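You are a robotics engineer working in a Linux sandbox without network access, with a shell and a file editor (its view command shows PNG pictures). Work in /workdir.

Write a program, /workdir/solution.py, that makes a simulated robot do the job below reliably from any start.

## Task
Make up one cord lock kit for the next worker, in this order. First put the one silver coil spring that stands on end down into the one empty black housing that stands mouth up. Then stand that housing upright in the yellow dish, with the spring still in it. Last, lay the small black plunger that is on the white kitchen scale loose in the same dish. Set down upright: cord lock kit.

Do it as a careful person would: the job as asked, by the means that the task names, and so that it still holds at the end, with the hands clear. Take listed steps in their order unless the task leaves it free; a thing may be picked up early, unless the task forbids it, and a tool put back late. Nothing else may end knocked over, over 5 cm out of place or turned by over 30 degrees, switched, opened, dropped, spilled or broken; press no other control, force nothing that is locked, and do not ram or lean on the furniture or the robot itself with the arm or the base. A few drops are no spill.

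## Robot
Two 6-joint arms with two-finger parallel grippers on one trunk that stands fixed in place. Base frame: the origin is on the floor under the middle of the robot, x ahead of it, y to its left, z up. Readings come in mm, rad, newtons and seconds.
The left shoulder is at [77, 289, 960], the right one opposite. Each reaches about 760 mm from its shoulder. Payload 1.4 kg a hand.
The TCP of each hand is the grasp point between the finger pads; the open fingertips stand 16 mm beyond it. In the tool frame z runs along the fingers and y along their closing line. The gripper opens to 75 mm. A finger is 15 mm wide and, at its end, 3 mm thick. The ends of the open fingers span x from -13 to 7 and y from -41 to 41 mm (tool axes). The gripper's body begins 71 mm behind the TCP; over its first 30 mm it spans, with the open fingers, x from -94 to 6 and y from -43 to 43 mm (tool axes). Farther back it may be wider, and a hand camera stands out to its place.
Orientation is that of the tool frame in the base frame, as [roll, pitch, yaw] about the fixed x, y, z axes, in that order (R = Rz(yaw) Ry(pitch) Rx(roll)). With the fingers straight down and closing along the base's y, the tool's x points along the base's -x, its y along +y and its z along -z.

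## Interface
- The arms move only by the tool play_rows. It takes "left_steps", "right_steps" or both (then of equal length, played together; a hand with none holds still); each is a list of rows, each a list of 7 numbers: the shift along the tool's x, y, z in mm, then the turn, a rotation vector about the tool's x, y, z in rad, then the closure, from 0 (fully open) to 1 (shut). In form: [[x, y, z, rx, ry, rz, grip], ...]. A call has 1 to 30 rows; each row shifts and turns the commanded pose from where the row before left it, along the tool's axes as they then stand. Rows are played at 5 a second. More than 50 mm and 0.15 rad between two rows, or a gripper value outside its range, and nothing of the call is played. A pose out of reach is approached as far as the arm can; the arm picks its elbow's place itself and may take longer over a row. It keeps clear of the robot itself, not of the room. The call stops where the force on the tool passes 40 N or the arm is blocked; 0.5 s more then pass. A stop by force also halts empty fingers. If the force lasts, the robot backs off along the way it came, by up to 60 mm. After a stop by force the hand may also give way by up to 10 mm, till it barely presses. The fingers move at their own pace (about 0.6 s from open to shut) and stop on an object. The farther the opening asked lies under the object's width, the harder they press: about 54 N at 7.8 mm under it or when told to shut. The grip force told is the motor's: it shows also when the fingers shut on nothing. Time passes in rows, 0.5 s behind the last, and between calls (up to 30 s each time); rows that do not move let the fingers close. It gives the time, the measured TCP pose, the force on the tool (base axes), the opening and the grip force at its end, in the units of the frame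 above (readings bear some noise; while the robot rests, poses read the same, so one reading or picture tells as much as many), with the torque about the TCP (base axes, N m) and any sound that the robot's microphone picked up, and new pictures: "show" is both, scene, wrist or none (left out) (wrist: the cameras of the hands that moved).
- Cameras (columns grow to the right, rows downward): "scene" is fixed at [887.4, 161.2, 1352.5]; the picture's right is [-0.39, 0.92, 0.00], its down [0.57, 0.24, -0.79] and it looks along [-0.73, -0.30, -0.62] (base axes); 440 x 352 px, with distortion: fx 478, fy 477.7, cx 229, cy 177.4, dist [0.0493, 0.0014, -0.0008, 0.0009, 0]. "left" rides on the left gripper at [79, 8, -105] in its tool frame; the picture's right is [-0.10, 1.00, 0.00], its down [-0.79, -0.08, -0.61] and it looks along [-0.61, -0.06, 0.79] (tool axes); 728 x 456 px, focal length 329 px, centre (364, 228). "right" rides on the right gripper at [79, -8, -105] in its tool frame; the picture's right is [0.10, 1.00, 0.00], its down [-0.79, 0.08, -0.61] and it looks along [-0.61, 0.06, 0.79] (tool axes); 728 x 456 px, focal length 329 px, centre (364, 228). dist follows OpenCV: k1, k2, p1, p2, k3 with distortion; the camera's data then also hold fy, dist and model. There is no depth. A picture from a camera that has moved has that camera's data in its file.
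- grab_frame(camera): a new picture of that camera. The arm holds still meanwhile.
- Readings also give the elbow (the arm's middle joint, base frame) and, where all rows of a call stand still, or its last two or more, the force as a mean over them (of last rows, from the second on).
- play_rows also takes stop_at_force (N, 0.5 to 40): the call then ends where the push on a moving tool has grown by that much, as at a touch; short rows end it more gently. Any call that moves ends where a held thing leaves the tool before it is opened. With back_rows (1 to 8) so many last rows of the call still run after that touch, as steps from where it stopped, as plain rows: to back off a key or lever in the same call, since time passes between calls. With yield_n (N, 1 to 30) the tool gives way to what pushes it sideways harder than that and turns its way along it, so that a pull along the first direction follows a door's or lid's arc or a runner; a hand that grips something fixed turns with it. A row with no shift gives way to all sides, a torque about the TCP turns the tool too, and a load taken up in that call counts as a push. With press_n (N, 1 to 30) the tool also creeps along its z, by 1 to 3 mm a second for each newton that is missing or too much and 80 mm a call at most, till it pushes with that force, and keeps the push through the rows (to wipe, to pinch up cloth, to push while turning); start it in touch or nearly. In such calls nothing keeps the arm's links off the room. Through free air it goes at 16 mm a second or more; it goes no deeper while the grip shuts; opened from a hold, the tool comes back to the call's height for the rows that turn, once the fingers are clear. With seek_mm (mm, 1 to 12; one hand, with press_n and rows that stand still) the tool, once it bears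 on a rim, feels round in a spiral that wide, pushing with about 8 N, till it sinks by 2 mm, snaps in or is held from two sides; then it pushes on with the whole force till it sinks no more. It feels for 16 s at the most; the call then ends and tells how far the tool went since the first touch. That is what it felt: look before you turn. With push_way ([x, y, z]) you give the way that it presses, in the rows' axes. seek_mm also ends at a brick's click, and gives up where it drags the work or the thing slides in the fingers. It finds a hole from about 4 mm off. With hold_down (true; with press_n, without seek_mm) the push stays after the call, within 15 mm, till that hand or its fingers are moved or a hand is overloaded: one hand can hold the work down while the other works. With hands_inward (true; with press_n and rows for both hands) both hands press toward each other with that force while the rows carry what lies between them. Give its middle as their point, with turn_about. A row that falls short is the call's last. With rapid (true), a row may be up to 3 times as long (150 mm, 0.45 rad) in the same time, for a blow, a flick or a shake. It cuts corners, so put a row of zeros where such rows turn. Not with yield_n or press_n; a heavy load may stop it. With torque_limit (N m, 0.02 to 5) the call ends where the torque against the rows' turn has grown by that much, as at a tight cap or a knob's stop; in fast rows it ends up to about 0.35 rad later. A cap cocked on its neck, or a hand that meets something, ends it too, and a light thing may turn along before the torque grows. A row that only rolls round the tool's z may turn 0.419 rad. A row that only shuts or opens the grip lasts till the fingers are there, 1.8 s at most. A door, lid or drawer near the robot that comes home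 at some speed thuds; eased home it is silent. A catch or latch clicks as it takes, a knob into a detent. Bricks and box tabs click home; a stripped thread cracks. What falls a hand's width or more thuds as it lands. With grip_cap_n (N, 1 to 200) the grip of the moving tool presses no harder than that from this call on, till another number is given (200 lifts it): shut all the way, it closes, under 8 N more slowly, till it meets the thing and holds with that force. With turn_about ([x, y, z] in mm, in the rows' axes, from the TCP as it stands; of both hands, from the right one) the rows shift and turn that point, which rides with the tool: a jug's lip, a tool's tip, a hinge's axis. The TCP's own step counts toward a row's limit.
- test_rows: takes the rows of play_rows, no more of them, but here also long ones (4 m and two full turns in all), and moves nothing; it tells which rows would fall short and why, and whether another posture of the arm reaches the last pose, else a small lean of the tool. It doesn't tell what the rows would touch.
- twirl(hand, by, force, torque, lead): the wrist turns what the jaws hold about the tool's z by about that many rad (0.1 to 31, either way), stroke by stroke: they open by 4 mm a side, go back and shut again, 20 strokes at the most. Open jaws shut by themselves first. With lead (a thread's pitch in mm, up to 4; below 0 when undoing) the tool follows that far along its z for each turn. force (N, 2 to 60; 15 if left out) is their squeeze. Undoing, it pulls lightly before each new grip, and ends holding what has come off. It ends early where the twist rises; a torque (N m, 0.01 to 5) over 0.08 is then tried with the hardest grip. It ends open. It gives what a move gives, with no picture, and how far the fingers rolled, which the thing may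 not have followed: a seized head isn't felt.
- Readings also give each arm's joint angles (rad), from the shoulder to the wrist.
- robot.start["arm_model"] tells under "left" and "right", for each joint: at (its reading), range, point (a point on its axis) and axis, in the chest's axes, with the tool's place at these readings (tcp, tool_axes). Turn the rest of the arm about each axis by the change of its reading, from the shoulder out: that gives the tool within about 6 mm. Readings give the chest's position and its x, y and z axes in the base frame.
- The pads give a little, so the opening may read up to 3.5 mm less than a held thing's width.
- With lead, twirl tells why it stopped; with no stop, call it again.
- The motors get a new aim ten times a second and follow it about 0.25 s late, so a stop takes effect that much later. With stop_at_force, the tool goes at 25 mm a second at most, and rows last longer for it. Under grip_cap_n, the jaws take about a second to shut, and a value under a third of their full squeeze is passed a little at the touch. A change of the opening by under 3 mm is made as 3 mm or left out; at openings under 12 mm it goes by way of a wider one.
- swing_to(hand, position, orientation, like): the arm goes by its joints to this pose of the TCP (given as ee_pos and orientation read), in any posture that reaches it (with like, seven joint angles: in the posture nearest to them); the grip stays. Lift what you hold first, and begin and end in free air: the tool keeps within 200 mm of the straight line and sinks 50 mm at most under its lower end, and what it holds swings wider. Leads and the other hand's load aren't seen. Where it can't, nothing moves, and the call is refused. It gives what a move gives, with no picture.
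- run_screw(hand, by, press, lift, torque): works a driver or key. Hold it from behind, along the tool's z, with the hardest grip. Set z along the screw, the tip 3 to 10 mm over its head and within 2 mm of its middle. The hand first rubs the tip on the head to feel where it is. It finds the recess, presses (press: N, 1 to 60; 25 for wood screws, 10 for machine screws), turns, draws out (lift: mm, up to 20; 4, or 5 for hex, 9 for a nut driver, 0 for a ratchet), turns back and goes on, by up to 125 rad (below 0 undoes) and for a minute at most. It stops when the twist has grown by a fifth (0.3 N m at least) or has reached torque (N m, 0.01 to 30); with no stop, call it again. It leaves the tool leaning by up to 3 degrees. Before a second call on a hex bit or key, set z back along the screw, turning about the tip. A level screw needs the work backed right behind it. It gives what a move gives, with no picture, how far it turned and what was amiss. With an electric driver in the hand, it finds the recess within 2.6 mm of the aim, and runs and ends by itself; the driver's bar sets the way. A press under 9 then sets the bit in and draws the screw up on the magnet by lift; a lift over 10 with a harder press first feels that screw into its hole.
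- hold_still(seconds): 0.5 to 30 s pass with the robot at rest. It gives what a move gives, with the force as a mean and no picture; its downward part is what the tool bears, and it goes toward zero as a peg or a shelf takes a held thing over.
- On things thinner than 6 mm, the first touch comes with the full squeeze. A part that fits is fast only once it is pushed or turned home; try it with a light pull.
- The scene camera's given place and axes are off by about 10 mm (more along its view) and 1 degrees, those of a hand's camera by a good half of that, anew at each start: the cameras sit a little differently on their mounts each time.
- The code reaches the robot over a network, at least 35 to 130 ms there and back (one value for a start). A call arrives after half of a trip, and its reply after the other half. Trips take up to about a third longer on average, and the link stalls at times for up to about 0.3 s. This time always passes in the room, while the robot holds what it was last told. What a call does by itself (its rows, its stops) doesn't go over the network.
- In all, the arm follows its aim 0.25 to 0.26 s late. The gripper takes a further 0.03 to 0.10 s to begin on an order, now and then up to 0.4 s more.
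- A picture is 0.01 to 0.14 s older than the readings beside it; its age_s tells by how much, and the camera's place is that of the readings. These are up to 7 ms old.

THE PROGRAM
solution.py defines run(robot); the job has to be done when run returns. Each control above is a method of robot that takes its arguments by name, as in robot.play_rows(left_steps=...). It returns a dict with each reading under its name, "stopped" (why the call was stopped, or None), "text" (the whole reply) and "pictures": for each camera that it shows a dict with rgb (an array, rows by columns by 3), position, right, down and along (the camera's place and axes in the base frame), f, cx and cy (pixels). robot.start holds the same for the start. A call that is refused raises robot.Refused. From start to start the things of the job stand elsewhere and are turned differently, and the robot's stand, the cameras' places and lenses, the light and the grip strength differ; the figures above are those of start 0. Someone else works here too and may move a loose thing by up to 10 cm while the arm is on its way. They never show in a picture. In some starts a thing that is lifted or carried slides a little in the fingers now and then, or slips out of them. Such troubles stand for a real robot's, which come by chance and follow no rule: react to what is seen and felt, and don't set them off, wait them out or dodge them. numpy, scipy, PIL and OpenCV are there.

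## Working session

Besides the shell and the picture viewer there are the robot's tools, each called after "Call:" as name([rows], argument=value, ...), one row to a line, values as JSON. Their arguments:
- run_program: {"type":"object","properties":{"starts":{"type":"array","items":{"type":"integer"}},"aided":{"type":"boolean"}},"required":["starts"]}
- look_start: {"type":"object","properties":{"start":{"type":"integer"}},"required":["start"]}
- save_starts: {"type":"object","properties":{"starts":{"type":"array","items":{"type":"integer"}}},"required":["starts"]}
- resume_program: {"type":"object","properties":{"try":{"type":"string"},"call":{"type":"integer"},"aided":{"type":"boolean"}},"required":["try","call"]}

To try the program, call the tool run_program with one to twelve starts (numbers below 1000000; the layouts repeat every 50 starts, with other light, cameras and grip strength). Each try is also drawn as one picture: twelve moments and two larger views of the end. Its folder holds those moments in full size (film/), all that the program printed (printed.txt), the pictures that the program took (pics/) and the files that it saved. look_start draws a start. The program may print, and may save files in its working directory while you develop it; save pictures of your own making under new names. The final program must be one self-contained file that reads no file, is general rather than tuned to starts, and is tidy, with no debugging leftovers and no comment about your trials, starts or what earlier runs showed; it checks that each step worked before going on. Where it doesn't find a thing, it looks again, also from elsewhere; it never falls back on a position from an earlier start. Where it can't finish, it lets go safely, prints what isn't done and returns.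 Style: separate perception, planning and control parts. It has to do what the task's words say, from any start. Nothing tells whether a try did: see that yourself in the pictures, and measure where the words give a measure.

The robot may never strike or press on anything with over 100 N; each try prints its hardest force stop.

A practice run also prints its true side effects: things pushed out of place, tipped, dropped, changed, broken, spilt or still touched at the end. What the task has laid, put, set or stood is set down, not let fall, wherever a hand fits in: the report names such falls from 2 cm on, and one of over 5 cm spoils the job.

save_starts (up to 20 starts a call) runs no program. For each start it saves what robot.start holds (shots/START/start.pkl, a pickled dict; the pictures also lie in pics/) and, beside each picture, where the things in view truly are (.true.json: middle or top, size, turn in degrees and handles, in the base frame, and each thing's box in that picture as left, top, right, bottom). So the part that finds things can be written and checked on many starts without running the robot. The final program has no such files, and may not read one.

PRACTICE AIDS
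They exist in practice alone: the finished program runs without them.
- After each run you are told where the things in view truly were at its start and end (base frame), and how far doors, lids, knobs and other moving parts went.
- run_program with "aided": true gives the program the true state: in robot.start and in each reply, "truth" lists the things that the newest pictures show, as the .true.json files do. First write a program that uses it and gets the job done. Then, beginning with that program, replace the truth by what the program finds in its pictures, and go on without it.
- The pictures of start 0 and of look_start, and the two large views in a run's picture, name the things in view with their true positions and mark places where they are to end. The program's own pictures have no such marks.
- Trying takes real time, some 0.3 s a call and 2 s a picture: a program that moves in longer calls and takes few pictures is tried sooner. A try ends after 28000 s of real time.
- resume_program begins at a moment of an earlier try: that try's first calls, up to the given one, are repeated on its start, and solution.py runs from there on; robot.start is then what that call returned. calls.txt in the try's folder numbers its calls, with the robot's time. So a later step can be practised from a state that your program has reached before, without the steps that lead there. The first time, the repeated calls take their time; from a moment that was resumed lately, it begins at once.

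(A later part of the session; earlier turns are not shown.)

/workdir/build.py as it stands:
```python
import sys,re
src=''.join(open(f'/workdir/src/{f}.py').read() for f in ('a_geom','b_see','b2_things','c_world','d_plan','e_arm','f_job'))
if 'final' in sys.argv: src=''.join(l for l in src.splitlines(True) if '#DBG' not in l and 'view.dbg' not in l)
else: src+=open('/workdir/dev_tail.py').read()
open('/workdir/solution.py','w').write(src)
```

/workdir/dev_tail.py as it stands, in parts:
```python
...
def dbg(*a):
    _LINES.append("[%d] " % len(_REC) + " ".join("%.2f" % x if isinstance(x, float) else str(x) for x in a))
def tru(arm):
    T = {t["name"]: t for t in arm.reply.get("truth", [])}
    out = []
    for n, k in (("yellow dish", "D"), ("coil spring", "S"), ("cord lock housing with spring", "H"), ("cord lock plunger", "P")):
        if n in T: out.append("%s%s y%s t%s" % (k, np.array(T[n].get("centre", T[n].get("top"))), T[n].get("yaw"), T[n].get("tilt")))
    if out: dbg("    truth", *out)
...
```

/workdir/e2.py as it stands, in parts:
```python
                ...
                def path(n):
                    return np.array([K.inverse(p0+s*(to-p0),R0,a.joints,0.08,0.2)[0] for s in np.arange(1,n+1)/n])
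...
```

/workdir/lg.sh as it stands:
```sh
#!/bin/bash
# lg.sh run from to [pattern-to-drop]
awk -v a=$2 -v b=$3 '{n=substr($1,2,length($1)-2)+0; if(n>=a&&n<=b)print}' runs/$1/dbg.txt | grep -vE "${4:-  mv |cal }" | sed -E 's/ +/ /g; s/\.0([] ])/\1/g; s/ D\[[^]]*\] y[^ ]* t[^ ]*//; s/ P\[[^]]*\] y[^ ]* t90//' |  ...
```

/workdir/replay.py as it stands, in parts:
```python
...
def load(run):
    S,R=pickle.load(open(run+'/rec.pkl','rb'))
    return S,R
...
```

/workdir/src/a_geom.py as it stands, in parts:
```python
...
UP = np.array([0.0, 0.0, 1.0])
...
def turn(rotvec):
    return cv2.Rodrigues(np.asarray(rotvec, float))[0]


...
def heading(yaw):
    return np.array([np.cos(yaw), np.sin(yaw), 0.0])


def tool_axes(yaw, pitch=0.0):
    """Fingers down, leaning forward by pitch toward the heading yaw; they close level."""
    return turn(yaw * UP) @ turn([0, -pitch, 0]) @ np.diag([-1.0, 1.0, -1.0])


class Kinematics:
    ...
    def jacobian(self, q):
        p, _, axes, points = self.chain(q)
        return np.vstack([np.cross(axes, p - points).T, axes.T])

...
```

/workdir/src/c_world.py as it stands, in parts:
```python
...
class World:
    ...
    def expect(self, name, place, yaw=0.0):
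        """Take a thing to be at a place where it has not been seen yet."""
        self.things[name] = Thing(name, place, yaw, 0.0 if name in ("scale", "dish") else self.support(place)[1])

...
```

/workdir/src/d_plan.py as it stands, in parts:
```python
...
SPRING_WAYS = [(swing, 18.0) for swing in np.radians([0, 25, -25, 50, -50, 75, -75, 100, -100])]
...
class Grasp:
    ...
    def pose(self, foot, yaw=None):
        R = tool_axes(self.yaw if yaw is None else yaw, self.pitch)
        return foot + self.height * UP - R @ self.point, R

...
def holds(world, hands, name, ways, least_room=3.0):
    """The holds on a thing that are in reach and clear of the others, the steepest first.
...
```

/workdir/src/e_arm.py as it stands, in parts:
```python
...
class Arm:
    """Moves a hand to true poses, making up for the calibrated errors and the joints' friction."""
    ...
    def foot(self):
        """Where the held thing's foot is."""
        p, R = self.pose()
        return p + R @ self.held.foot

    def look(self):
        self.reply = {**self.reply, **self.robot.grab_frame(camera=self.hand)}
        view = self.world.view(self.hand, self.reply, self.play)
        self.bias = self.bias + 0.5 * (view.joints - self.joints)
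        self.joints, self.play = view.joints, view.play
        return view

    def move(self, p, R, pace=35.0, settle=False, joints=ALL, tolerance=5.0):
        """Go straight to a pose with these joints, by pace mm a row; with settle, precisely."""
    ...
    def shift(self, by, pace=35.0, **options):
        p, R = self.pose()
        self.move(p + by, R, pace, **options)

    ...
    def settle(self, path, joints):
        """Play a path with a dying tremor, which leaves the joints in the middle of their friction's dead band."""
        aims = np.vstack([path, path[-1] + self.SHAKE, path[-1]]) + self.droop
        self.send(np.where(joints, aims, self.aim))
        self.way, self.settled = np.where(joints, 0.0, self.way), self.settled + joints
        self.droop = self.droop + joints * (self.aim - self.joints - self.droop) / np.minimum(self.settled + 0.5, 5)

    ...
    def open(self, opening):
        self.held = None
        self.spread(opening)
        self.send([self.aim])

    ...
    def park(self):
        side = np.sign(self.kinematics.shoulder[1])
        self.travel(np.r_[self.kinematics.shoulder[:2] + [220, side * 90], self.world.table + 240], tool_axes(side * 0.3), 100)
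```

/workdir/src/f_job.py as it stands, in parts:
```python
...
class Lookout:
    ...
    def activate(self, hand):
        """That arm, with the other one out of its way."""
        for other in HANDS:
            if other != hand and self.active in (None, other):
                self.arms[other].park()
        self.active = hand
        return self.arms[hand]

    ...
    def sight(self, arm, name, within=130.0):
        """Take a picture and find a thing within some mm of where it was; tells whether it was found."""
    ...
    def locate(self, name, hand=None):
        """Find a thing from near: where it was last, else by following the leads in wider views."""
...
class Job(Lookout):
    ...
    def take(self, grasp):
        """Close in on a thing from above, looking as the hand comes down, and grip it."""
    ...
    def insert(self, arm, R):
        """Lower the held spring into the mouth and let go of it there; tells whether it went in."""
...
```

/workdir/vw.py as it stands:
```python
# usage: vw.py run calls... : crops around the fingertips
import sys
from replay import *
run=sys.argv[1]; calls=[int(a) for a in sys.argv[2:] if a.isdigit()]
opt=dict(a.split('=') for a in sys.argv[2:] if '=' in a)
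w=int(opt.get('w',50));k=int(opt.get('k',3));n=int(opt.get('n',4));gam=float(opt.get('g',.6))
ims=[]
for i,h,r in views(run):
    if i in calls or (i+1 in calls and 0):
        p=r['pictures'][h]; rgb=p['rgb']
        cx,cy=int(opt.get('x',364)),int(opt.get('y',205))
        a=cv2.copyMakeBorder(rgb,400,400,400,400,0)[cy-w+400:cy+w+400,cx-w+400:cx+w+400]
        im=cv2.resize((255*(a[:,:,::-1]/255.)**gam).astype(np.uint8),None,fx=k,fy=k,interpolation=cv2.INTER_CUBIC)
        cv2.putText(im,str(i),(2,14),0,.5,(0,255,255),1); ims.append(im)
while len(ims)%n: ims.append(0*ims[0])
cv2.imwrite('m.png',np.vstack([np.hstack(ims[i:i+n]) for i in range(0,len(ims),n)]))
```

```bash
cd /workdir && python build.py && ls runs | tail -30 && cat runs/021_start17/printed.txt | head -30 && ./lg.sh 021_start17 170 260 "cal "
```

```text
017_start16
017_start17
017_start5
017_start6
017_start7
017_start8
018_start1
018_start12
018_start16
018_start8
019_start1
019_start12
019_start16
019_start8
020_start1
020_start12
020_start16
020_start8
021_start1
021_start14
021_start16
021_start17
021_start19
021_start22
021_start23
021_start27
022_start1
022_start16
022_start19
022_start8
194 the left arm was stopped: stopped in row 6 (left hand): the force on the tool passed its limit at 40 N (the readings are from after the stop); the commanded pose is now the measured one
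226 no spot in the dish is in reach
268 the housing is no longer where it was
289 the housing was not found
Not done: the housing was not found
[170] mv l 2 True lag [ 0.8 -5.5 0.3 -1.1 -1.4 -1.8] miss [-0.7 0.8 -1.1]
[171] gripped housing 11.60 8.90 [10.5 -0 19.7]
[172] mv l 5 False lag [ 0.1 -29.7 12.3 -8.6 -1.3 -2.4] miss [ 0.1 -0.3 -2.1]
[173] truth S[431 -65 803] y25 t0 H[431 -64 804] y33 t0
[174] mv l 13 False lag [ -2.2 17 -20 19.7 -6.9 -6.2] miss [0.9 0.8 2.3]
[174] truth S[672 72 821] y-28 t1 H[673 73 822] y-19 t1
[175] see dish [-4 2.4 -3.2] 0 0
[177] mv l 8 True lag [ 0.5 -0.7 12.7 -8 0.1 -0.7] miss [2.4 0.2 5.6]
[178] mv l 4 False lag [ -0.9 18 -10.2 6.8 -0.4 -0.3] miss [-1.2 -0.6 0]
[178] set [-1.3 -0.1 0]
[179] mv l 1 False lag [ -0.9 23 -10.7 4.9 0.6 -0.3] miss [ 0.3 -0.1 2.6]
[179] set [-1 -0.4 -0.4]
[180] mv l 1 False lag [ -1.9 27.8 -11.5 6.5 -0.1 -0.9] miss [ 0.9 -0.5 2.8]
[180] set [-0.3 -1.2 -0.6]
[180] set [-0.3 -1.2 -0.6]
[181] truth S[669 75 768] y-28 t1 H[669 76 769] y-19 t1
[183] truth S[669 75 768] y-28 t0 H[669 75 769] y-19 t0
[184] mv l 4 False lag [ 0.2 -20.1 -4.9 6.7 0.3 -1.5] miss [-0.3 0.6 -2.9]
[185] mv l 2 False lag [ 1.7 -18.2 -3.5 2.3 1.4 -0.4] miss [-0.4 0.8 1.1]
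[186] mv l 4 False lag [-2.3 14.5 8.7 -7 -0.3 -4.9] miss [0.3 0.1 6.4]
[187] see housing [19.6 -4.7 0] 162 0.62 glint 4.47
[188] mv l 4 False lag [ 2.9 -13.8 12.6 -5 6.6 6.6] miss [ -0.9 -0.3 -11.5]
[189] see housing [-26 7.5 0] 158 0.69 glint 0.80
[190] mv l 7 False lag [ 1.1 23.6 -25.6 19.2 1.7 -4.7] miss [-0 1.1 2.3]
[191] see housing [1.2 3.3 0] 162 0.65 glint 2.34
[192] mv l 4 False lag [ 2.5 18.6 -30.1 14 4.3 5.1] miss [-1.9 -0.2 -2]
[193] see housing [ 6.4 -6.1 0] 160 0.67 glint 3.90
[194] TROUBLE the left arm was stopped: stopped in row 6 (left hand): the force on the tool passed its limit at 40 N (the readings are from after the stop); the commanded
[195] truth S[669 75 768] y-28 t0 H[669 75 769] y-19 t0
[196] mv l 2 False lag [ 2.1 8.3 5.7 32.9 -0.8 -2.4] miss [ 8.5 -0.3 0.9]
[197] see housing [-1.9 0.3 0] 160 0.70 glint 3.73
[198] mv l 4 False lag [ 1.8 20.1 8.2 35.7 2.3 6.4] miss [11.5 -0.5 22.2]
[199] see housing [-3.7 2.2 0] 157 0.70 glint 0.79
[200] mv l 6 False lag [-4.9 0 14.7 30.1 -0.3 -8.3] miss [ 8.5 -1.8 6.2]
[201] see plunger [-31.7 -30.5 0] -178 0.44
[202] mv l 6 False lag [-2.3 3.7 11.3 25 6.3 -2.2] miss [10.3 -2 7]
[203] see plunger [-0.4 -1.7 0] 180 0.37
[204] mv l 13 False lag [ 0.7 4.4 2.9 33.2 2.3 -11.6] miss [ 9.6 -1.4 5.3]
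[205] see plunger [ 0 0.3 -0] -178 0.45
[205] PLUNGER left 39.00 23.00
[206] mv l 11 False lag [ 1.3 -16 10.4 44.1 2.2 9.5] miss [10.9 -0.9 5.7]
[207] see plunger [ 1.5 -0.4 -0] -179 0.29
[209] mv l 6 True lag [-2 -7 7.1 48.6 -1.9 0.5] miss [11.9 -1.4 5.5]
[210] see plunger [-2.1 1.4 -0] -179 0.35
[212] mv l 6 True lag [ -2.8 -13.4 12.3 51.4 -4.6 -0.6] miss [ 5.6 -0.5 1.1]
[213] see plunger [-0.3 0.7 -0] -179 0.32
[214] mv l 4 True lag [ -2.6 -12.7 12.6 47.2 -1.8 -0.6] miss [ 2.7 -0.6 0.4]
[215] see plunger [-1.2 -0.1 -0] -179 0.29
[215] take plunger miss [-2.9 1.4 -0.5]
[216] mv l 1 True lag [ -3.1 -12.4 16.4 46.2 -3 0.3] miss [ 3.3 -0.5 1.3]
[217] see plunger [-0.2 -0.3 -0] 0 0.29
[217] take plunger miss [-2.8 1.2 -1.3]
[218] mv l 1 True lag [ -1.3 -12 9.7 47 -2.1 0.3] miss [-0 0.3 -0.6]
[219] see plunger [ 0.3 0.1 -0] -179 0.27
[219] take plunger miss [0.1 0.1 0.8]
[220] mv l 2 True lag [ -1.5 -10.3 13.7 45.5 -2.4 -0.2] miss [1.7 0.2 1]
[221] see plunger [ 0 0.4 -0] -179 0.30
[221] take plunger miss [-1.5 0.7 -0.9]
[222] gripped plunger 8.60 27.00 [ 7.6 0 16.7]
[223] mv l 3 False lag [ -1.4 -18.1 6.6 50.2 -6.2 -0.5] miss [1.8 0.6 2.5]
[224] truth S[669 75 768] y-28 t0 H[669 75 769] y-19 t0 P[464 168 799] y91 t89
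[225] mv l 11 False lag [ -7 21.5 29.3 23.2 -8.4 -11.2] miss [ 2.9 -1.3 18.5]
[225] truth S[669 75 768] y-28 t0 H[669 75 769] y-19 t0 P[668 102 806] y71 t92
[226] see dish [15.1 -2.6 18.3] 0 0
[226] TROUBLE no spot in the dish is in reach
[227] truth S[669 75 768] y-28 t0 H[669 75 769] y-19 t0
[228] mv l 1 False lag [ -7.2 22.9 37.7 18.7 -8.9 -11.4] miss [1.6 0 2.9]
[229] mv l 11 False lag [ -2.2 -16.3 10.1 44.2 1.3 3.5] miss [-1.3 -1 0.4]
[231] mv l 5 True lag [ -4.2 -12 13.4 44.7 -5.9 -0.9] miss [ 0.6 -0.3 0]
[232] mv l 3 False lag [-5 1.1 22.2 33.9 -4.6 -1.3] miss [0.1 0.5 0.2]
[232] set [0.3 0.5 0.2]
[233] mv l 1 False lag [-4.9 6.4 23 39.6 -4.8 -0.3] miss [ 2.3 -0 2.7]
[233] set [ 2.6 -0.3 -0.1]
[234] mv l 1 False lag [-6.5 9.6 25.1 46.7 -7.1 -1.7] miss [ 2.8 -0.6 2.5]
[234] set [ 5.3 -1.8 -0.5]
[234] set [ 5.3 -1.8 -0.5]
[235] truth S[669 75 768] y-28 t0 H[669 75 769] y-19 t0 P[468 167 771] y91 t89
[237] truth S[669 75 768] y-28 t0 H[669 75 769] y-19 t0
[238] mv l 4 False lag [ -0.9 -22.3 6.1 55.5 -1.3 2.2] miss [1.7 1.2 1.1]
[239] mv l 1 False lag [ -4.4 -19.5 -0.3 59.9 -2.6 1.7] miss [-1.3 -1.1 -0.4]
[240] mv l 5 False lag [-7.4 31 10.1 34.7 -6.7 -9.9] miss [-1.1 -1.5 16.6]
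[241] see housing NOT FOUND 0.11
[242] mv l 4 False lag [ -0.6 37.5 -30 46.3 2.2 3.7] miss [-7 -0.5 4.4]
[243] see housing [-4.6 1.1 0] 164 0.70 glint 1.22
[244] mv l 7 False lag [ -6.5 46.5 -22.4 47 -8.2 -12.1] miss [-3.7 -0.9 15.7]
[245] see housing [-0.5 3.2 0] 160 0.72 glint 1.91
[246] mv l 4 False lag [ 3.6 16.2 -24.5 39.8 8.9 7.5] miss [-9.9 0.6 6.1]
[247] see dish [-29.6 5.7 2] 0 0
[248] mv l 2 False lag [ 0.9 52.6 -47.7 58.9 5.4 2.7] miss [-6.1 -0.4 11.4]
[249] see dish [-1.4 0.5 0.9] 0 0
[249] HOUSING left [42 -2]
[250] mv l 3 False lag [-5.9 34 -0.9 35 -6.5 -5.5] miss [-0.7 -0.5 15.4]
[251] see housing [-1.4 2.5 0] 162 0.64 glint 4.24
[252] mv l 4 False lag [ 0.4 28.3 19.7 20.7 -0.9 6.9] miss [-2.5 0.6 13.6]
[253] see housing [-1.6 -1.6 0] 156 0.72 glint 0.79
[254] mv l 5 False lag [ -6.1 17.4 29 3.5 -12.3 -7.8] miss [ 0.9 0.2 14.4]
[255] see housing [-5.6 3.6 0] 162 0.65 glint 0.78
[257] mv l 9 True lag [-2 1.2 35.6 14.9 -1.3 -0.4] miss [ 2.2 -0 12.5]
[258] see housing [-0.5 -0.8 -0.5] 159 0.53 glint 0.69
[260] mv l 7 True lag [-1.5 3.2 43.5 7.8 -3.9 -4.1] miss [ 3.1 0.7 13.2]
```

```bash
cd /workdir && cat > t49.py <<'E'
import sys
from replay import *
S,R=load(sys.argv[1])
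for i in map(int,sys.argv[2:]):
    n,kw,c=R[i-1]
    print(i,n,{k:(len(v) if isinstance(v,list) else v) for k,v in kw.items()})
    print(c['text'][:900])
E
python t49.py runs/021_start17 192 194 196; rm -f m.png; python vw.py runs/021_start17 187 189 191 193 195 197 w=220 k=1 n=3 y=228
```

```text
192 play_rows {'left_steps': 5}
clock: 349.9
left_ee_pos: [599.8, 101.0, 898.3]
left_orientation: [-3.108, 0.504, 2.777]
left_contact_force: [-14.5, 5.8, -2.3]
left_ft_torque: [-0.06, -0.09, -0.07]
left_width: 39.6
left_finger_force: 0.0
left_joint angles: [0.342, 1.045, 0.0, 0.616, 0.977, 1.525, -0.021]
left_elbow: [294.1, 216.9, 1092.2]
right_ee_pos: [292.9, -388.5, 995.6]
right_orientation: [3.119, 0.073, 2.824]
right_contact_force: [0.9, -0.6, 0.7]
right_ft_torque: [-0.02, 0.0, -0.04]
right_width: 40.3
right_finger_force: 0.0
right_joint angles: [-0.372, 0.014, 0.0, 1.74, 1.316, 1.545, -0.054]
right_elbow: [82.2, -309.0, 1224.0]
left joints allow a turn about the tool's z of: [2.094, -2.094]
chest position: [-0.2, 0.1, 960.1]
chest axes: [[1.0, 0.0, 0.0], [0.0, 1.0, 0.0], [0.0, 0.0, 1.0]]
194 play_rows {'left_steps': 6}
clock: 352.7
left_ee_pos: [576.9, 109.4, 949.1]
left_orientation: [-3.107, 0.47, 2.78]
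left_contact_force: [-7.2, 2.4, -5.8]
left_ft_torque: [0.02, 0.07, -0.04]
left_width: 39.6
left_finger_force: 0.0
left_joint angles: [0.342, 1.004, 0.0, 0.478, 1.19, 1.527, -0.017]
left_elbow: [289.0, 219.0, 1102.0]
right_ee_pos: [292.9, -388.7, 995.5]
right_orientation: [3.12, 0.073, 2.824]
right_contact_force: [0.4, 0.2, -1.1]
right_ft_torque: [0.03, 0.02, -0.02]
right_width: 40.3
right_finger_force: 0.0
right_joint angles: [-0.372, 0.014, 0.0, 1.74, 1.316, 1.545, -0.054]
right_elbow: [82.2, -309.0, 1224.0]
left joints allow a turn about the tool's z of: [2.094, -2.094]
chest position: [-0.2, 0.1, 960.1]
chest axes: [[1.0, 0.0, 0.0], [0.0, 1.0, 0.0], [0.0, 0.0, 1.0]]
stops so far: 1, the hardest at 40 N
stopped in row 6 (left hand): the force on the tool passed its limit at 40 N (the readings are fro
196 play_rows {'left_steps': 3}
clock: 354.6
left_ee_pos: [603.9, 97.2, 912.4]
left_orientation: [-3.108, 0.539, 2.777]
left_contact_force: [9.5, -3.1, 1.5]
left_ft_torque: [-0.02, 0.04, 0.04]
left_width: 39.6
left_finger_force: 0.1
left_joint angles: [0.346, 1.033, 0.0, 0.595, 0.974, 1.527, -0.017]
left_elbow: [291.9, 216.0, 1095.0]
right_ee_pos: [292.9, -388.7, 995.5]
right_orientation: [3.12, 0.073, 2.822]
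right_contact_force: [-0.1, -0.2, -0.6]
right_ft_torque: [0.0, -0.03, 0.03]
right_width: 40.3
right_finger_force: 0.0
right_joint angles: [-0.372, 0.014, 0.0, 1.74, 1.316, 1.545, -0.054]
right_elbow: [82.2, -309.0, 1224.0]
left joints allow a turn about the tool's z of: [2.094, -2.094]
chest position: [-0.2, 0.1, 960.1]
chest axes: [[1.0, 0.0, 0.0], [0.0, 1.0, 0.0], [0.0, 0.0, 1.0]]
stops so far: 1, the hardest at 40 N
```

View /workdir/m.png

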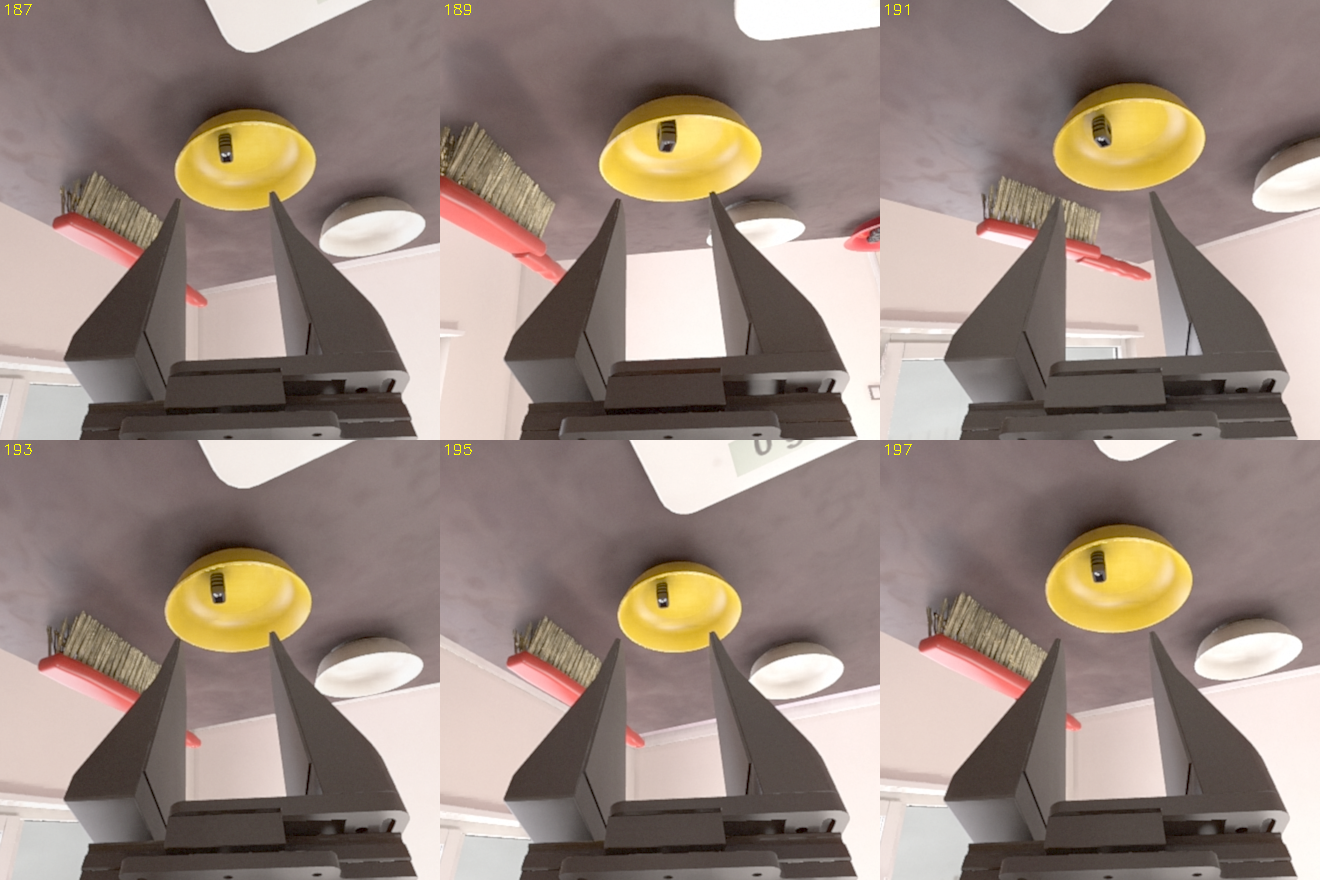

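```bash
cd /workdir && python - <<'E'
from replay import *
import glob
np.set_printoptions(suppress=True,precision=3,linewidth=200)
S,R=load('runs/021_start17')
n,kw,c=R[193]; print(c['text'][800:]); print(np.array(kw['left_steps']))
print(R[194][2]['text'][:600])
# force magnitude vs elbow bend in all runs
rows=[]
for run in sorted(glob.glob('runs/01[5-7]_*')+glob.glob('runs/021_*')):
    try: S,R=load(run)
    except Exception as e: continue
    for n,kw,c in R:
        if n=='play_rows':
            h='left' if 'left_steps' in kw else 'right'
            rows.append((c[h+'_joint angles'][3],np.linalg.norm(c[h+'_contact_force'])))
rows=np.array(rows)
for a in np.arange(0.4,1.3,0.05):
    m=(rows[:,0]>=a)&(rows[:,0]<a+.05)
    if m.any(): print(round(a,2),m.sum(),np.percentile(rows[m,1],[50,90,100]))
E
```

```text
N
stopped in row 6 (left hand): the force on the tool passed its limit at 40 N (the readings are from after the stop); the commanded pose is now the measured one
[[ -8.1    -0.5   -16.4    -0.      0.     -0.      0.467]
 [-16.2    -1.5   -42.9    -0.001  -0.051   0.002   0.467]
 [-13.3    -0.1    -6.9    -0.001  -0.052   0.002   0.467]
 [ -2.2    -0.7   -16.9    -0.     -0.001  -0.      0.467]
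 [ -7.5    -0.5   -15.7    -0.     -0.026   0.001   0.467]
 [  0.      0.      0.      0.      0.      0.      0.467]]
taken
0.4 6 [5.159 8.412 8.434]
0.45 12 [ 9.535 11.771 13.181]
0.5 12 [ 7.612 15.117 15.276]
0.55 65 [ 7.601 12.809 16.354]
0.6 177 [ 6.214 13.889 16.891]
0.65 173 [ 5.839 12.254 15.481]
0.7 181 [ 6.452 11.8   17.138]
0.75 192 [ 5.032  9.528 14.941]
0.8 157 [ 5.096 11.582 16.13 ]
0.85 163 [ 4.5    9.273 15.501]
0.9 150 [ 3.449  7.963 12.561]
0.95 158 [ 3.19   7.695 13.378]
1.0 127 [ 3.03   7.41  12.861]
1.05 117 [ 2.835  6.591 12.278]
1.1 127 [ 3.214  7.607 12.359]
1.15 100 [ 3.111  6.604 10.98 ]
1.2 113 [ 2.674  6.321 10.1  ]
1.25 104 [ 2.645  5.812 10.071]
```

```bash
cd /workdir && cat runs/021_start14/printed.txt | head; ./lg.sh 021_start14 195 260 "cal "; python t49.py runs/021_start14 213 | tail -5; python - <<'E'
import sys; sys.path.insert(0,'/workdir')
from replay import *
S,R=load('/workdir/runs/021_start14')
print(R[212][2]['text'][700:])
E
```

```text
213 the right arm was stopped: stopped in row 30 (right hand): the held thing left the tool; the commanded pose is now the measured one
235 the plunger was not found
Not done: the plunger was not found
[195] mv r 4 False lag [ 3.2 2.4 19.5 -17.9 2.6 2.4] miss [ 2.6 -0.6 3.3]
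[196] see plunger [ 2 6.8 -0] -180 0.21
[198] mv r 5 True lag [ 0.1 -4.1 8.2 -3.1 -0 0.2] miss [ 1 -0.2 1]
[199] see plunger [-0.3 -1.5 -0] -179 0.33
[200] mv r 4 True lag [ -0.8 -13.4 17.2 -12.6 -7.6 1] miss [-0.3 -0.8 -3.1]
[201] see plunger [-0.1 -1.1 -0] -177 0.31
[202] mv r 2 True lag [-1.5 -3.1 9.5 -3.2 -4.1 1.1] miss [1.4 0.3 2.4]
[203] see plunger [-0.7 -0.6 -0] -177 0.29
[203] take plunger miss [-1.4 0.4 -2.8]
[204] mv r 1 True lag [ -1.2 -8.4 20.9 -15.1 -3.2 1.9] miss [0.8 0.2 1.4]
[205] see plunger [-0.1 -0.4 -0] -176 0.28
[205] take plunger miss [-0.9 -0.3 -1.1]
[206] mv r 4 True lag [-1.5 -6 13.1 -6.1 -3 2.4] miss [0.8 0 0.9]
[207] see plunger [-1.1 -1.9 -0] -175 0.30
[207] take plunger miss [-0.9 -1.4 -0.7]
[208] gripped plunger 16.40 12.40 [ 8.1 0 15.8]
[209] mv r 3 False lag [ -0.8 -21.3 -9.2 8.7 -4 1.5] miss [-1.7 -0.4 -5.9]
[210] truth S[680 -61 779] y-78 t23 H[682 -60 769] y23 t0
[211] mv r 9 False lag [-2.7 3.2 18.4 -8.5 3.2 1.2] miss [ 1.4 -0.3 2.7]
[211] truth S[680 -61 779] y-78 t23 H[682 -60 769] y23 t0
[212] see dish [-0.8 0.4 -1.3] 0 0
[213] TROUBLE the right arm was stopped: stopped in row 30 (right hand): the held thing left the tool; the commanded pose is now the measured one
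[214] truth S[681 -61 779] y-78 t23 H[682 -60 769] y23 t0
[216] mv r 3 False lag [ 1.3 -8 -30 21.3 -1 0.3] miss [-1.8 -0.4 -3.9]
[217] mv r 4 False lag [ -6.2 -4.7 -38.2 28.4 -5 -3.8] miss [-0.7 1.8 -4.2]
[218] see housing [ 0.2 -1.3 0] 26 0.59 glint 3.19
[219] mv r 4 False lag [ -2.3 23.6 -29.4 20.1 -4 -3.3] miss [-0.8 -0.2 0.5]
[220] see housing [-0.9 2.4 0] 36 0.45 glint 2.77
[221] mv r 3 False lag [ 3 23.4 -21.1 19.4 7.3 4.5] miss [0.9 0.5 3]
[222] see plunger NOT FOUND 2.97
[223] mv r 4 False lag [ -1.3 21.2 -24.2 16 -2.3 -6.4] miss [-0.9 -0.4 0.6]
[224] see plunger NOT FOUND 2.51
[225] mv r 5 False lag [ -2.6 15.3 -50.3 29.6 -1.2 4.4] miss [-6.1 1.1 0.8]
[226] mv r 4 False lag [ 6.5 0.2 -32.7 31.7 8.1 4.2] miss [-1.1 -1.1 -4.6]
[228] mv r 3 False lag [ 0.8 24.4 -39.1 29.1 2.1 0.9] miss [ 0.2 0.8 -1.8]
[230] mv r 3 False lag [ 0.5 0.4 -22.9 22.7 1.1 2.1] miss [-8.3 -1.9 -3.3]
[232] mv r 3 False lag [ 7.3 10.3 2.8 -8.2 -1.4 1.9] miss [ 0.4 -1.3 2.1]
[234] mv r 11 False lag [ 3.9 -15.3 5.3 11.1 7.4 5.8] miss [ 0 -1.4 -2.6]
[235] TROUBLE the plunger was not found
[236] truth H[682 -60 769] y23 t0
[237] mv r 1 False lag [ 9 1.1 -9.4 12.1 9.8 9.7] miss [-4.1 -1.6 -3.6]
right_elbow: [307.0, -188.9, 1041.9]
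right joints allow a turn about the tool's z of: [1.92, -2.094]
chest position: [0.1, 0.0, 960.0]
chest axes: [[1.0, 0.0, 0.0], [0.0, 1.0, 0.0], [0.0, 0.0, 1.0]]
stopped in row 30 (right hand): the held thing left the tool; the commanded pose is now the measured one
960.0]
chest axes: [[1.0, 0.0, 0.0], [0.0, 1.0, 0.0], [0.0, 0.0, 1.0]]
stopped in row 30 (right hand): the held thing left the tool; the commanded pose is now the measured one
```

```bash
cd /workdir && grep PLUNGER runs/021_start14/dbg.txt; rm -f m.png; python vw.py runs/021_start14 203 205 207 210 212 214 222 224 w=55 k=3 n=4 y=195; ls runs/021_start14; cat runs/021_start14/calls.txt | sed -n 205,216p
```

```text
[188] PLUNGER right 45.00 31.00
calls.txt
dbg.txt
film
film.png
pics
printed.txt
rec.pkl
solution.py
205 351.1 s grab_frame
206 357.9 s play_rows
207 358.0 s grab_frame
208 360.4 s play_rows
209 361.7 s play_rows
210 361.8 s grab_frame
211 364.4 s play_rows
212 364.5 s grab_frame
213 371.1 s play_rows
214 371.1 s grab_frame
215 372.3 s play_rows
216 373.6 s play_rows
```

View /workdir/m.png

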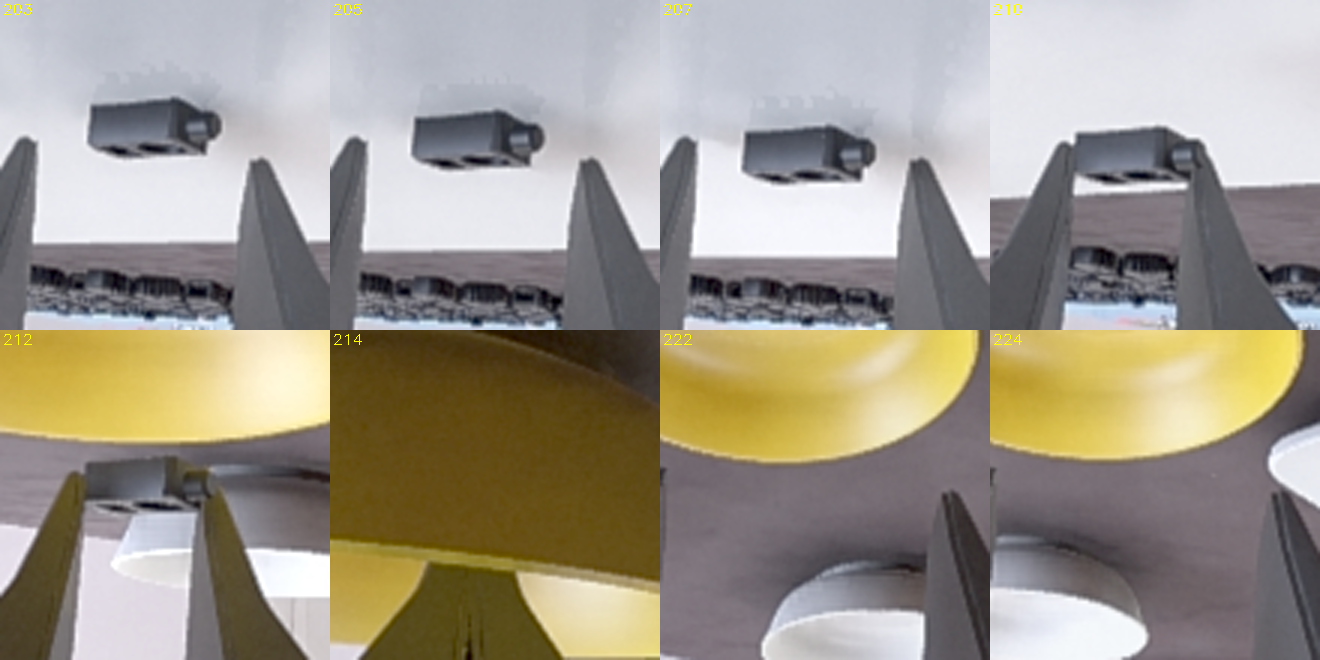

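```bash
cd /workdir && ls runs | wc -l; python - <<'E'
from replay import *
import glob,os
for run in sorted(glob.glob('runs/*')):
    if not os.path.exists(run+'/rec.pkl'): continue
    try: S,R=load(run)
    except Exception as e: continue
    for i,(n,kw,c) in enumerate(R):
        if c.get('stopped'): print(run,i+1,c['stopped'][:90])
        t=c.get('text','')
        for l in t.splitlines():
            if 'sound' in l or 'heard' in l or 'microphone' in l: print(run,i+1,l[:100])
E
cat mkexp.py; cat e5.py | head -70; cat t47.py
```

```text
61
runs/012_start0 234 heard: thud
runs/012_start18 254 stopped in row 4 (left hand): the force on the tool passed its limit at 40 N (the readings
runs/012_start18 317 stopped in row 4 (left hand): the force on the tool passed its limit at 40 N (the readings
runs/012_start18 346 heard: thud
runs/013_start0 103 heard: thud
runs/021_start14 213 stopped in row 30 (right hand): the held thing left the tool; the commanded pose is now th
runs/021_start17 194 stopped in row 6 (left hand): the force on the tool passed its limit at 40 N (the readings
import sys
src=''.join(open(f'/workdir/src/{f}.py').read() for f in ('a_geom','b_see','b2_things','c_world','d_plan','e_arm','f_job'))
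open('solution.py','w').write(src+open(sys.argv[1]).read()+open('dev_tail.py').read())
def run(robot):
    W=World(robot.start);rs=np.random.RandomState(2);out=[]
    arms={h:Arm(robot,h,W) for h in HANDS}
    arms['left'].park()
    for h in HANDS[:1]:
        a=arms[h];K=a.kinematics;sg=1 if h=='left' else -1
        for dist,pitch in((330,0),(390,0),(440,0)):
            b=-sg*.45;p=np.r_[K.shoulder[:2],0]+dist*heading(b)+[0,0,805];R=tool_axes(b,np.radians(pitch))
            a.move(p+20*UP,R);a.move(p,R,4,True);a.move(p+3*UP,R,4,True);a.move(p,R,4,True)
            d0=a.droop.copy()
            J=K.jacobian(a.joints);Jp=np.array([heading(b)@J[:3,1:4],J[2,1:4],(R[:,1])@J[3:,1:4]])
            dbg(dist,Jp)
            for rep in range(6):
              for m,(js,n) in enumerate((((0,1,2),1),((0,1,2),2),((0,1,2),5),((0,2),1),((0,2),2),((0,2),5),((0,),2))):
                a.move(p+np.r_[rs.uniform(-1,1,2),0],R,4,True)
                p0,R0=a.pose();q0=a.joints.copy();a0=a.aim.copy()
                dq=np.zeros(6);js=np.array(js)
                if len(js)==3: dq[1:4]=np.linalg.solve(Jp,[0,-9,0])
                elif len(js)==2: dq[1+js]=np.linalg.solve(Jp[:2][:,js],[0,-9])
                else: dq[1]=-9/Jp[1,0]
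                a.send([np.where(dq!=0,q0+d0+np.sign(dq)*a.FRICTION+dq*(k+1)/n,a0) for k in range(n)])
                e=(a.pose()[0]-p0)@turn(b*UP);out.append([sg,dist,m,rep,*e,*q0,*a0,*a.joints,*a.aim,*dq])
        a.park()
    np.save('e5.npy',np.array(out))
from replay import *
import re,glob
ims=[]
for run in ('021_start27','015_start2','021_start16','021_start14','021_start22','016_start3','017_start1','021_start19'):
    L=open(f'runs/{run}/dbg.txt').read();g=int(re.search(r'\[(\d+)\] gripped spring',L)[1])
    V=[(i,h,r) for i,h,r in views('runs/'+run) if g-2<=i<=g+5][:3]
    for i,h,r in V:
        rgb=r['pictures'][h]['rgb'];cx,cy,w,k=364,200,36,4
        im=cv2.resize(np.ascontiguousarray(rgb[cy-26:cy+26,cx-w:cx+w,::-1]),None,fx=k,fy=k,interpolation=cv2.INTER_CUBIC)
        for y in range(0,208,40): cv2.line(im,(0,y),(30,y),(0,255,0),1)
        cv2.putText(im,run[1:3]+run[9:]+' '+str(i),(32,14),0,.5,(0,255,255),1); ims.append(im)
    while len(ims)%3: ims.append(0*ims[0])
ims=[ims[i] for i in range(len(ims)) if i%3<2]
cv2.imwrite('m.png',np.vstack([np.hstack(ims[i:i+4]) for i in range(0,len(ims),4)]))
```

```bash
cd /workdir && cat > e6.py <<'E'
def run(robot):
    job=Job(robot);W=job.world;rs=np.random.RandomState(2);out=[]
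    a=job.activate('right');K=a.kinematics;sg=-1
    PITCH=np.array([0,0,0,1,0,0],bool)
    for dist in (330,420):
        b=-sg*.45;p=np.r_[K.shoulder[:2],0]+dist*heading(b)+[0,0,865];R=tool_axes(b,0)
        a.move(p+20*UP,R);a.move(p,R,4,True);a.move(p+3*UP,R,4,True);a.move(p,R,4,True)
        for rep in range(5):
          for m in range(2):
            a.move(p+np.r_[rs.uniform(-1,1,2),0],R,4,True)
            a.shift(-12*UP,2.0,joints=a.IN_PLANE)
            for k in range(3):
                want=rs.choice([-1,1])*rs.uniform(.6,1.8);p0=a.pose()[0];q0=a.joints.copy();a0=a.aim.copy()
                if m==0: a.shift(want*heading(b),2.0,settle=True,joints=a.IN_PLANE)
                else:
                    lever=K.jacobian(a.joints)[:3,3]@heading(b)
                    a.settle([a.joints+PITCH*want/lever],PITCH)
                e=(a.pose()[0]-p0)@turn(b*UP);out.append([dist,m,k,want,*e,*q0,*a0,*a.joints,*a.aim])
    np.save('e6.npy',np.array(out))
    a.park()
    job.locate('spring');hand=job.active
    grasp=next(holds(W,[hand],'spring',SPRING_WAYS[:1],1.0),None) or next(holds(W,[hand],'spring',SPRING_WAYS,1.0))
    class Stop(Exception): pass
    g0=Arm.grip
    for force in (9,5,3,9,5,3,9,5):
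        def grip(s,f):
            dbg('PRE',force)
            g0(s,force);s.look();tru(s);dbg('POST',force,s.opening,s.reply[s.hand+'_finger_force'])
            if force<9:
                g0(s,9);s.look();tru(s);dbg('POST9',force,s.opening,s.reply[s.hand+'_finger_force'])
        Arm.grip=grip
        sp=W.things['spring']
        arm=job.take(grasp)
        place=arm.foot()
        arm.open(18);arm.look();tru(arm);dbg('OPENED')
        W.expect('spring',place)
        arm.shift(25*UP,6)
        job.sight(arm,'spring')
E
python mkexp.py e6.py
```

```text
(no output)
```

Call:
run_program(starts=[27,2,16,19], aided=true)

```text
start 27: the program ran to its end; ended at 886 s after 288 calls; force stops 0; side effects: none; picture: runs/023_start27/film.png
truly, at the start (base frame, mm): coil spring middle [441.0, -146.0, 758.0], turned 164.0 degrees; housing pocket top [471.0, -29.0, 752.0], turned -103.0 degrees; cord lock housing with spring middle [471.0, -29.0, 762.0], turned -103.0 degrees; yellow dish top [689.0, -172.0, 757.0], turned 172.0 degrees; cord lock plunger middle [590.0, 70.0, 771.0], turned 90.0 degrees; kitchen scale middle [624.0, 100.0, 759.0], turned 90.0 degrees; yellow parts dish middle [689.0, -172.0, 769.0], turned 172.0 degrees; kitchen scale tare button middle [710.0, 155.0, 769.0], slid to -0.0 (shut 0.0, open 2.0)
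truly, at the end (base frame, mm): coil spring middle [442.0, -146.0, 758.0], turned 156.0 degrees; housing pocket top [471.0, -29.0, 752.0], turned -103.0 degrees; cord lock housing with spring middle [471.0, -29.0, 762.0], turned -103.0 degrees; yellow dish top [689.0, -172.0, 757.0], turned 172.0 degrees; cord lock plunger middle [590.0, 70.0, 771.0], turned 90.0 degrees; yellow parts dish middle [689.0, -172.0, 769.0], turned 172.0 degrees; kitchen scale middle [624.0, 100.0, 759.0], turned 90.0 degrees; kitchen scale tare button middle [710.0, 155.0, 769.0], slid to -0.0 (shut 0.0, open 2.0)
truly, parts that move: kitchen scale tare button slides from 0 (shut) to 2 (open) mm: -0 at the start, -0 to -0 on the way, -0 at the end

start 2: the program ran to its end; ended at 862 s after 287 calls; force stops 0; side effects: none; picture: runs/023_start2/film.png
truly, at the start (base frame, mm): coil spring middle [371.0, -29.0, 758.0], turned 141.0 degrees; housing pocket top [456.0, 94.0, 752.0], turned -141.0 degrees; cord lock housing with spring middle [456.0, 94.0, 762.0], turned -141.0 degrees; yellow dish top [660.0, 175.0, 757.0], turned 138.0 degrees; cord lock plunger middle [416.0, 237.0, 771.0], turned 90.0 degrees; kitchen scale middle [450.0, 267.0, 759.0], turned 90.0 degrees; kitchen scale tare button middle [536.0, 322.0, 769.0], slid to -0.0 (shut 0.0, open 2.0); bottle cap middle [650.0, 417.0, 940.0], turned 90.0 degrees; yellow parts dish middle [660.0, 175.0, 769.0], turned 138.0 degrees; green drinking bottle middle [650.0, 417.0, 849.0], turned 90.0 degrees
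truly, at the end (base frame, mm): coil spring middle [372.0, -30.0, 758.0], turned 132.0 degrees; housing pocket top [456.0, 94.0, 752.0], turned -141.0 degrees; cord lock housing with spring middle [456.0, 94.0, 762.0], turned -141.0 degrees; yellow dish top [660.0, 175.0, 757.0], turned 138.0 degrees; cord lock plunger middle [416.0, 237.0, 771.0], turned 90.0 degrees; kitchen scale middle [450.0, 267.0, 759.0], turned 90.0 degrees; hand brush middle [750.0, -23.0, 789.0], turned -180.0 degrees; yellow parts dish middle [660.0, 175.0, 769.0], turned 138.0 degrees; bottle cap middle [650.0, 417.0, 940.0], turned 90.0 degrees; green drinking bottle middle [650.0, 417.0, 849.0], turned 90.0 degrees
truly, parts that move: kitchen scale tare button slides from 0 (shut) to 2 (open) mm: -0 at the start, -0 to -0 on the way, -0 at the end

start 16: the program ran to its end; ended at 861 s after 282 calls; force stops 0; side effects: none; picture: runs/023_start16/film.png
truly, at the start (base frame, mm): coil spring middle [426.0, -119.0, 758.0], turned -59.0 degrees; housing pocket top [559.0, -20.0, 752.0], turned 90.0 degrees; cord lock housing with spring middle [559.0, -20.0, 762.0], turned 90.0 degrees; yellow dish top [702.0, -33.0, 757.0], turned -79.0 degrees; cord lock plunger middle [545.0, 120.0, 771.0], turned 90.0 degrees; kitchen scale middle [579.0, 150.0, 759.0], turned 90.0 degrees; yellow parts dish middle [702.0, -33.0, 769.0], turned -79.0 degrees
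truly, at the end (base frame, mm): coil spring middle [422.0, -121.0, 758.0], turned -66.0 degrees; housing pocket top [559.0, -20.0, 752.0], turned 90.0 degrees; cord lock housing with spring middle [559.0, -20.0, 762.0], turned 90.0 degrees; yellow dish top [702.0, -33.0, 757.0], turned -79.0 degrees; cord lock plunger middle [545.0, 120.0, 771.0], turned 90.0 degrees; yellow parts dish middle [702.0, -33.0, 769.0], turned -79.0 degrees; kitchen scale middle [579.0, 150.0, 759.0], turned 90.0 degrees; kitchen scale tare button middle [665.0, 205.0, 769.0], slid to -0.0 (shut 0.0, open 2.0); hand brush middle [879.0, -140.0, 789.0], turned 180.0 degrees; cord lock housing middle [615.0, 527.0, 756.0], turned 79.0 degrees; cord lock plunger middle [606.0, 555.0, 753.0], turned 119.0 degrees; cord lock plunger middle [630.0, 509.0, 753.0], turned 169.0 degrees; cord lock housing middle [640.0, 490.0, 756.0], turned 119.0 degrees; cord lock plunger middle [624.0, 551.0, 759.0], turned -11.0 degrees; cord lock plunger middle [608.0, 576.0, 755.0], turned 146.0 degrees; cord lock plunger middle [624.0, 551.0, 753.0], turned -74.0 degrees
truly, parts that move: kitchen scale tare button slides from 0 (shut) to 2 (open) mm: -0 at the start, -0 to -0 on the way, -0 at the end

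start 19: the program ran to its end; ended at 858 s after 286 calls; force stops 0; side effects: none; picture: runs/023_start19/film.png
truly, at the start (base frame, mm): coil spring middle [402.0, -263.0, 758.0], turned 117.0 degrees; housing pocket top [429.0, -17.0, 752.0], turned 169.0 degrees; cord lock housing with spring middle [429.0, -17.0, 762.0], turned 169.0 degrees; yellow dish top [652.0, -78.0, 757.0], turned -152.0 degrees; cord lock plunger middle [490.0, 70.0, 771.0], turned 90.0 degrees; kitchen scale middle [524.0, 100.0, 759.0], turned 90.0 degrees; kitchen scale tare button middle [610.0, 155.0, 769.0], slid to -0.0 (shut 0.0, open 2.0); yellow parts dish middle [652.0, -78.0, 769.0], turned -152.0 degrees; bottle cap middle [724.0, 250.0, 940.0], turned 90.0 degrees
truly, at the end (base frame, mm): coil spring middle [401.0, -266.0, 758.0], turned 103.0 degrees; housing pocket top [429.0, -17.0, 752.0], turned 169.0 degrees; cord lock housing with spring middle [429.0, -17.0, 762.0], turned 169.0 degrees; yellow dish top [652.0, -78.0, 757.0], turned -152.0 degrees; cord lock plunger middle [490.0, 70.0, 771.0], turned 90.0 degrees; yellow parts dish middle [652.0, -78.0, 769.0], turned -152.0 degrees; kitchen scale middle [524.0, 100.0, 759.0], turned 90.0 degrees; hand brush middle [824.0, -190.0, 789.0], turned 180.0 degrees
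truly, parts that move: kitchen scale tare button slides from 0 (shut) to 2 (open) mm: -0 at the start, -0 to -0 on the way, -0 at the end
```

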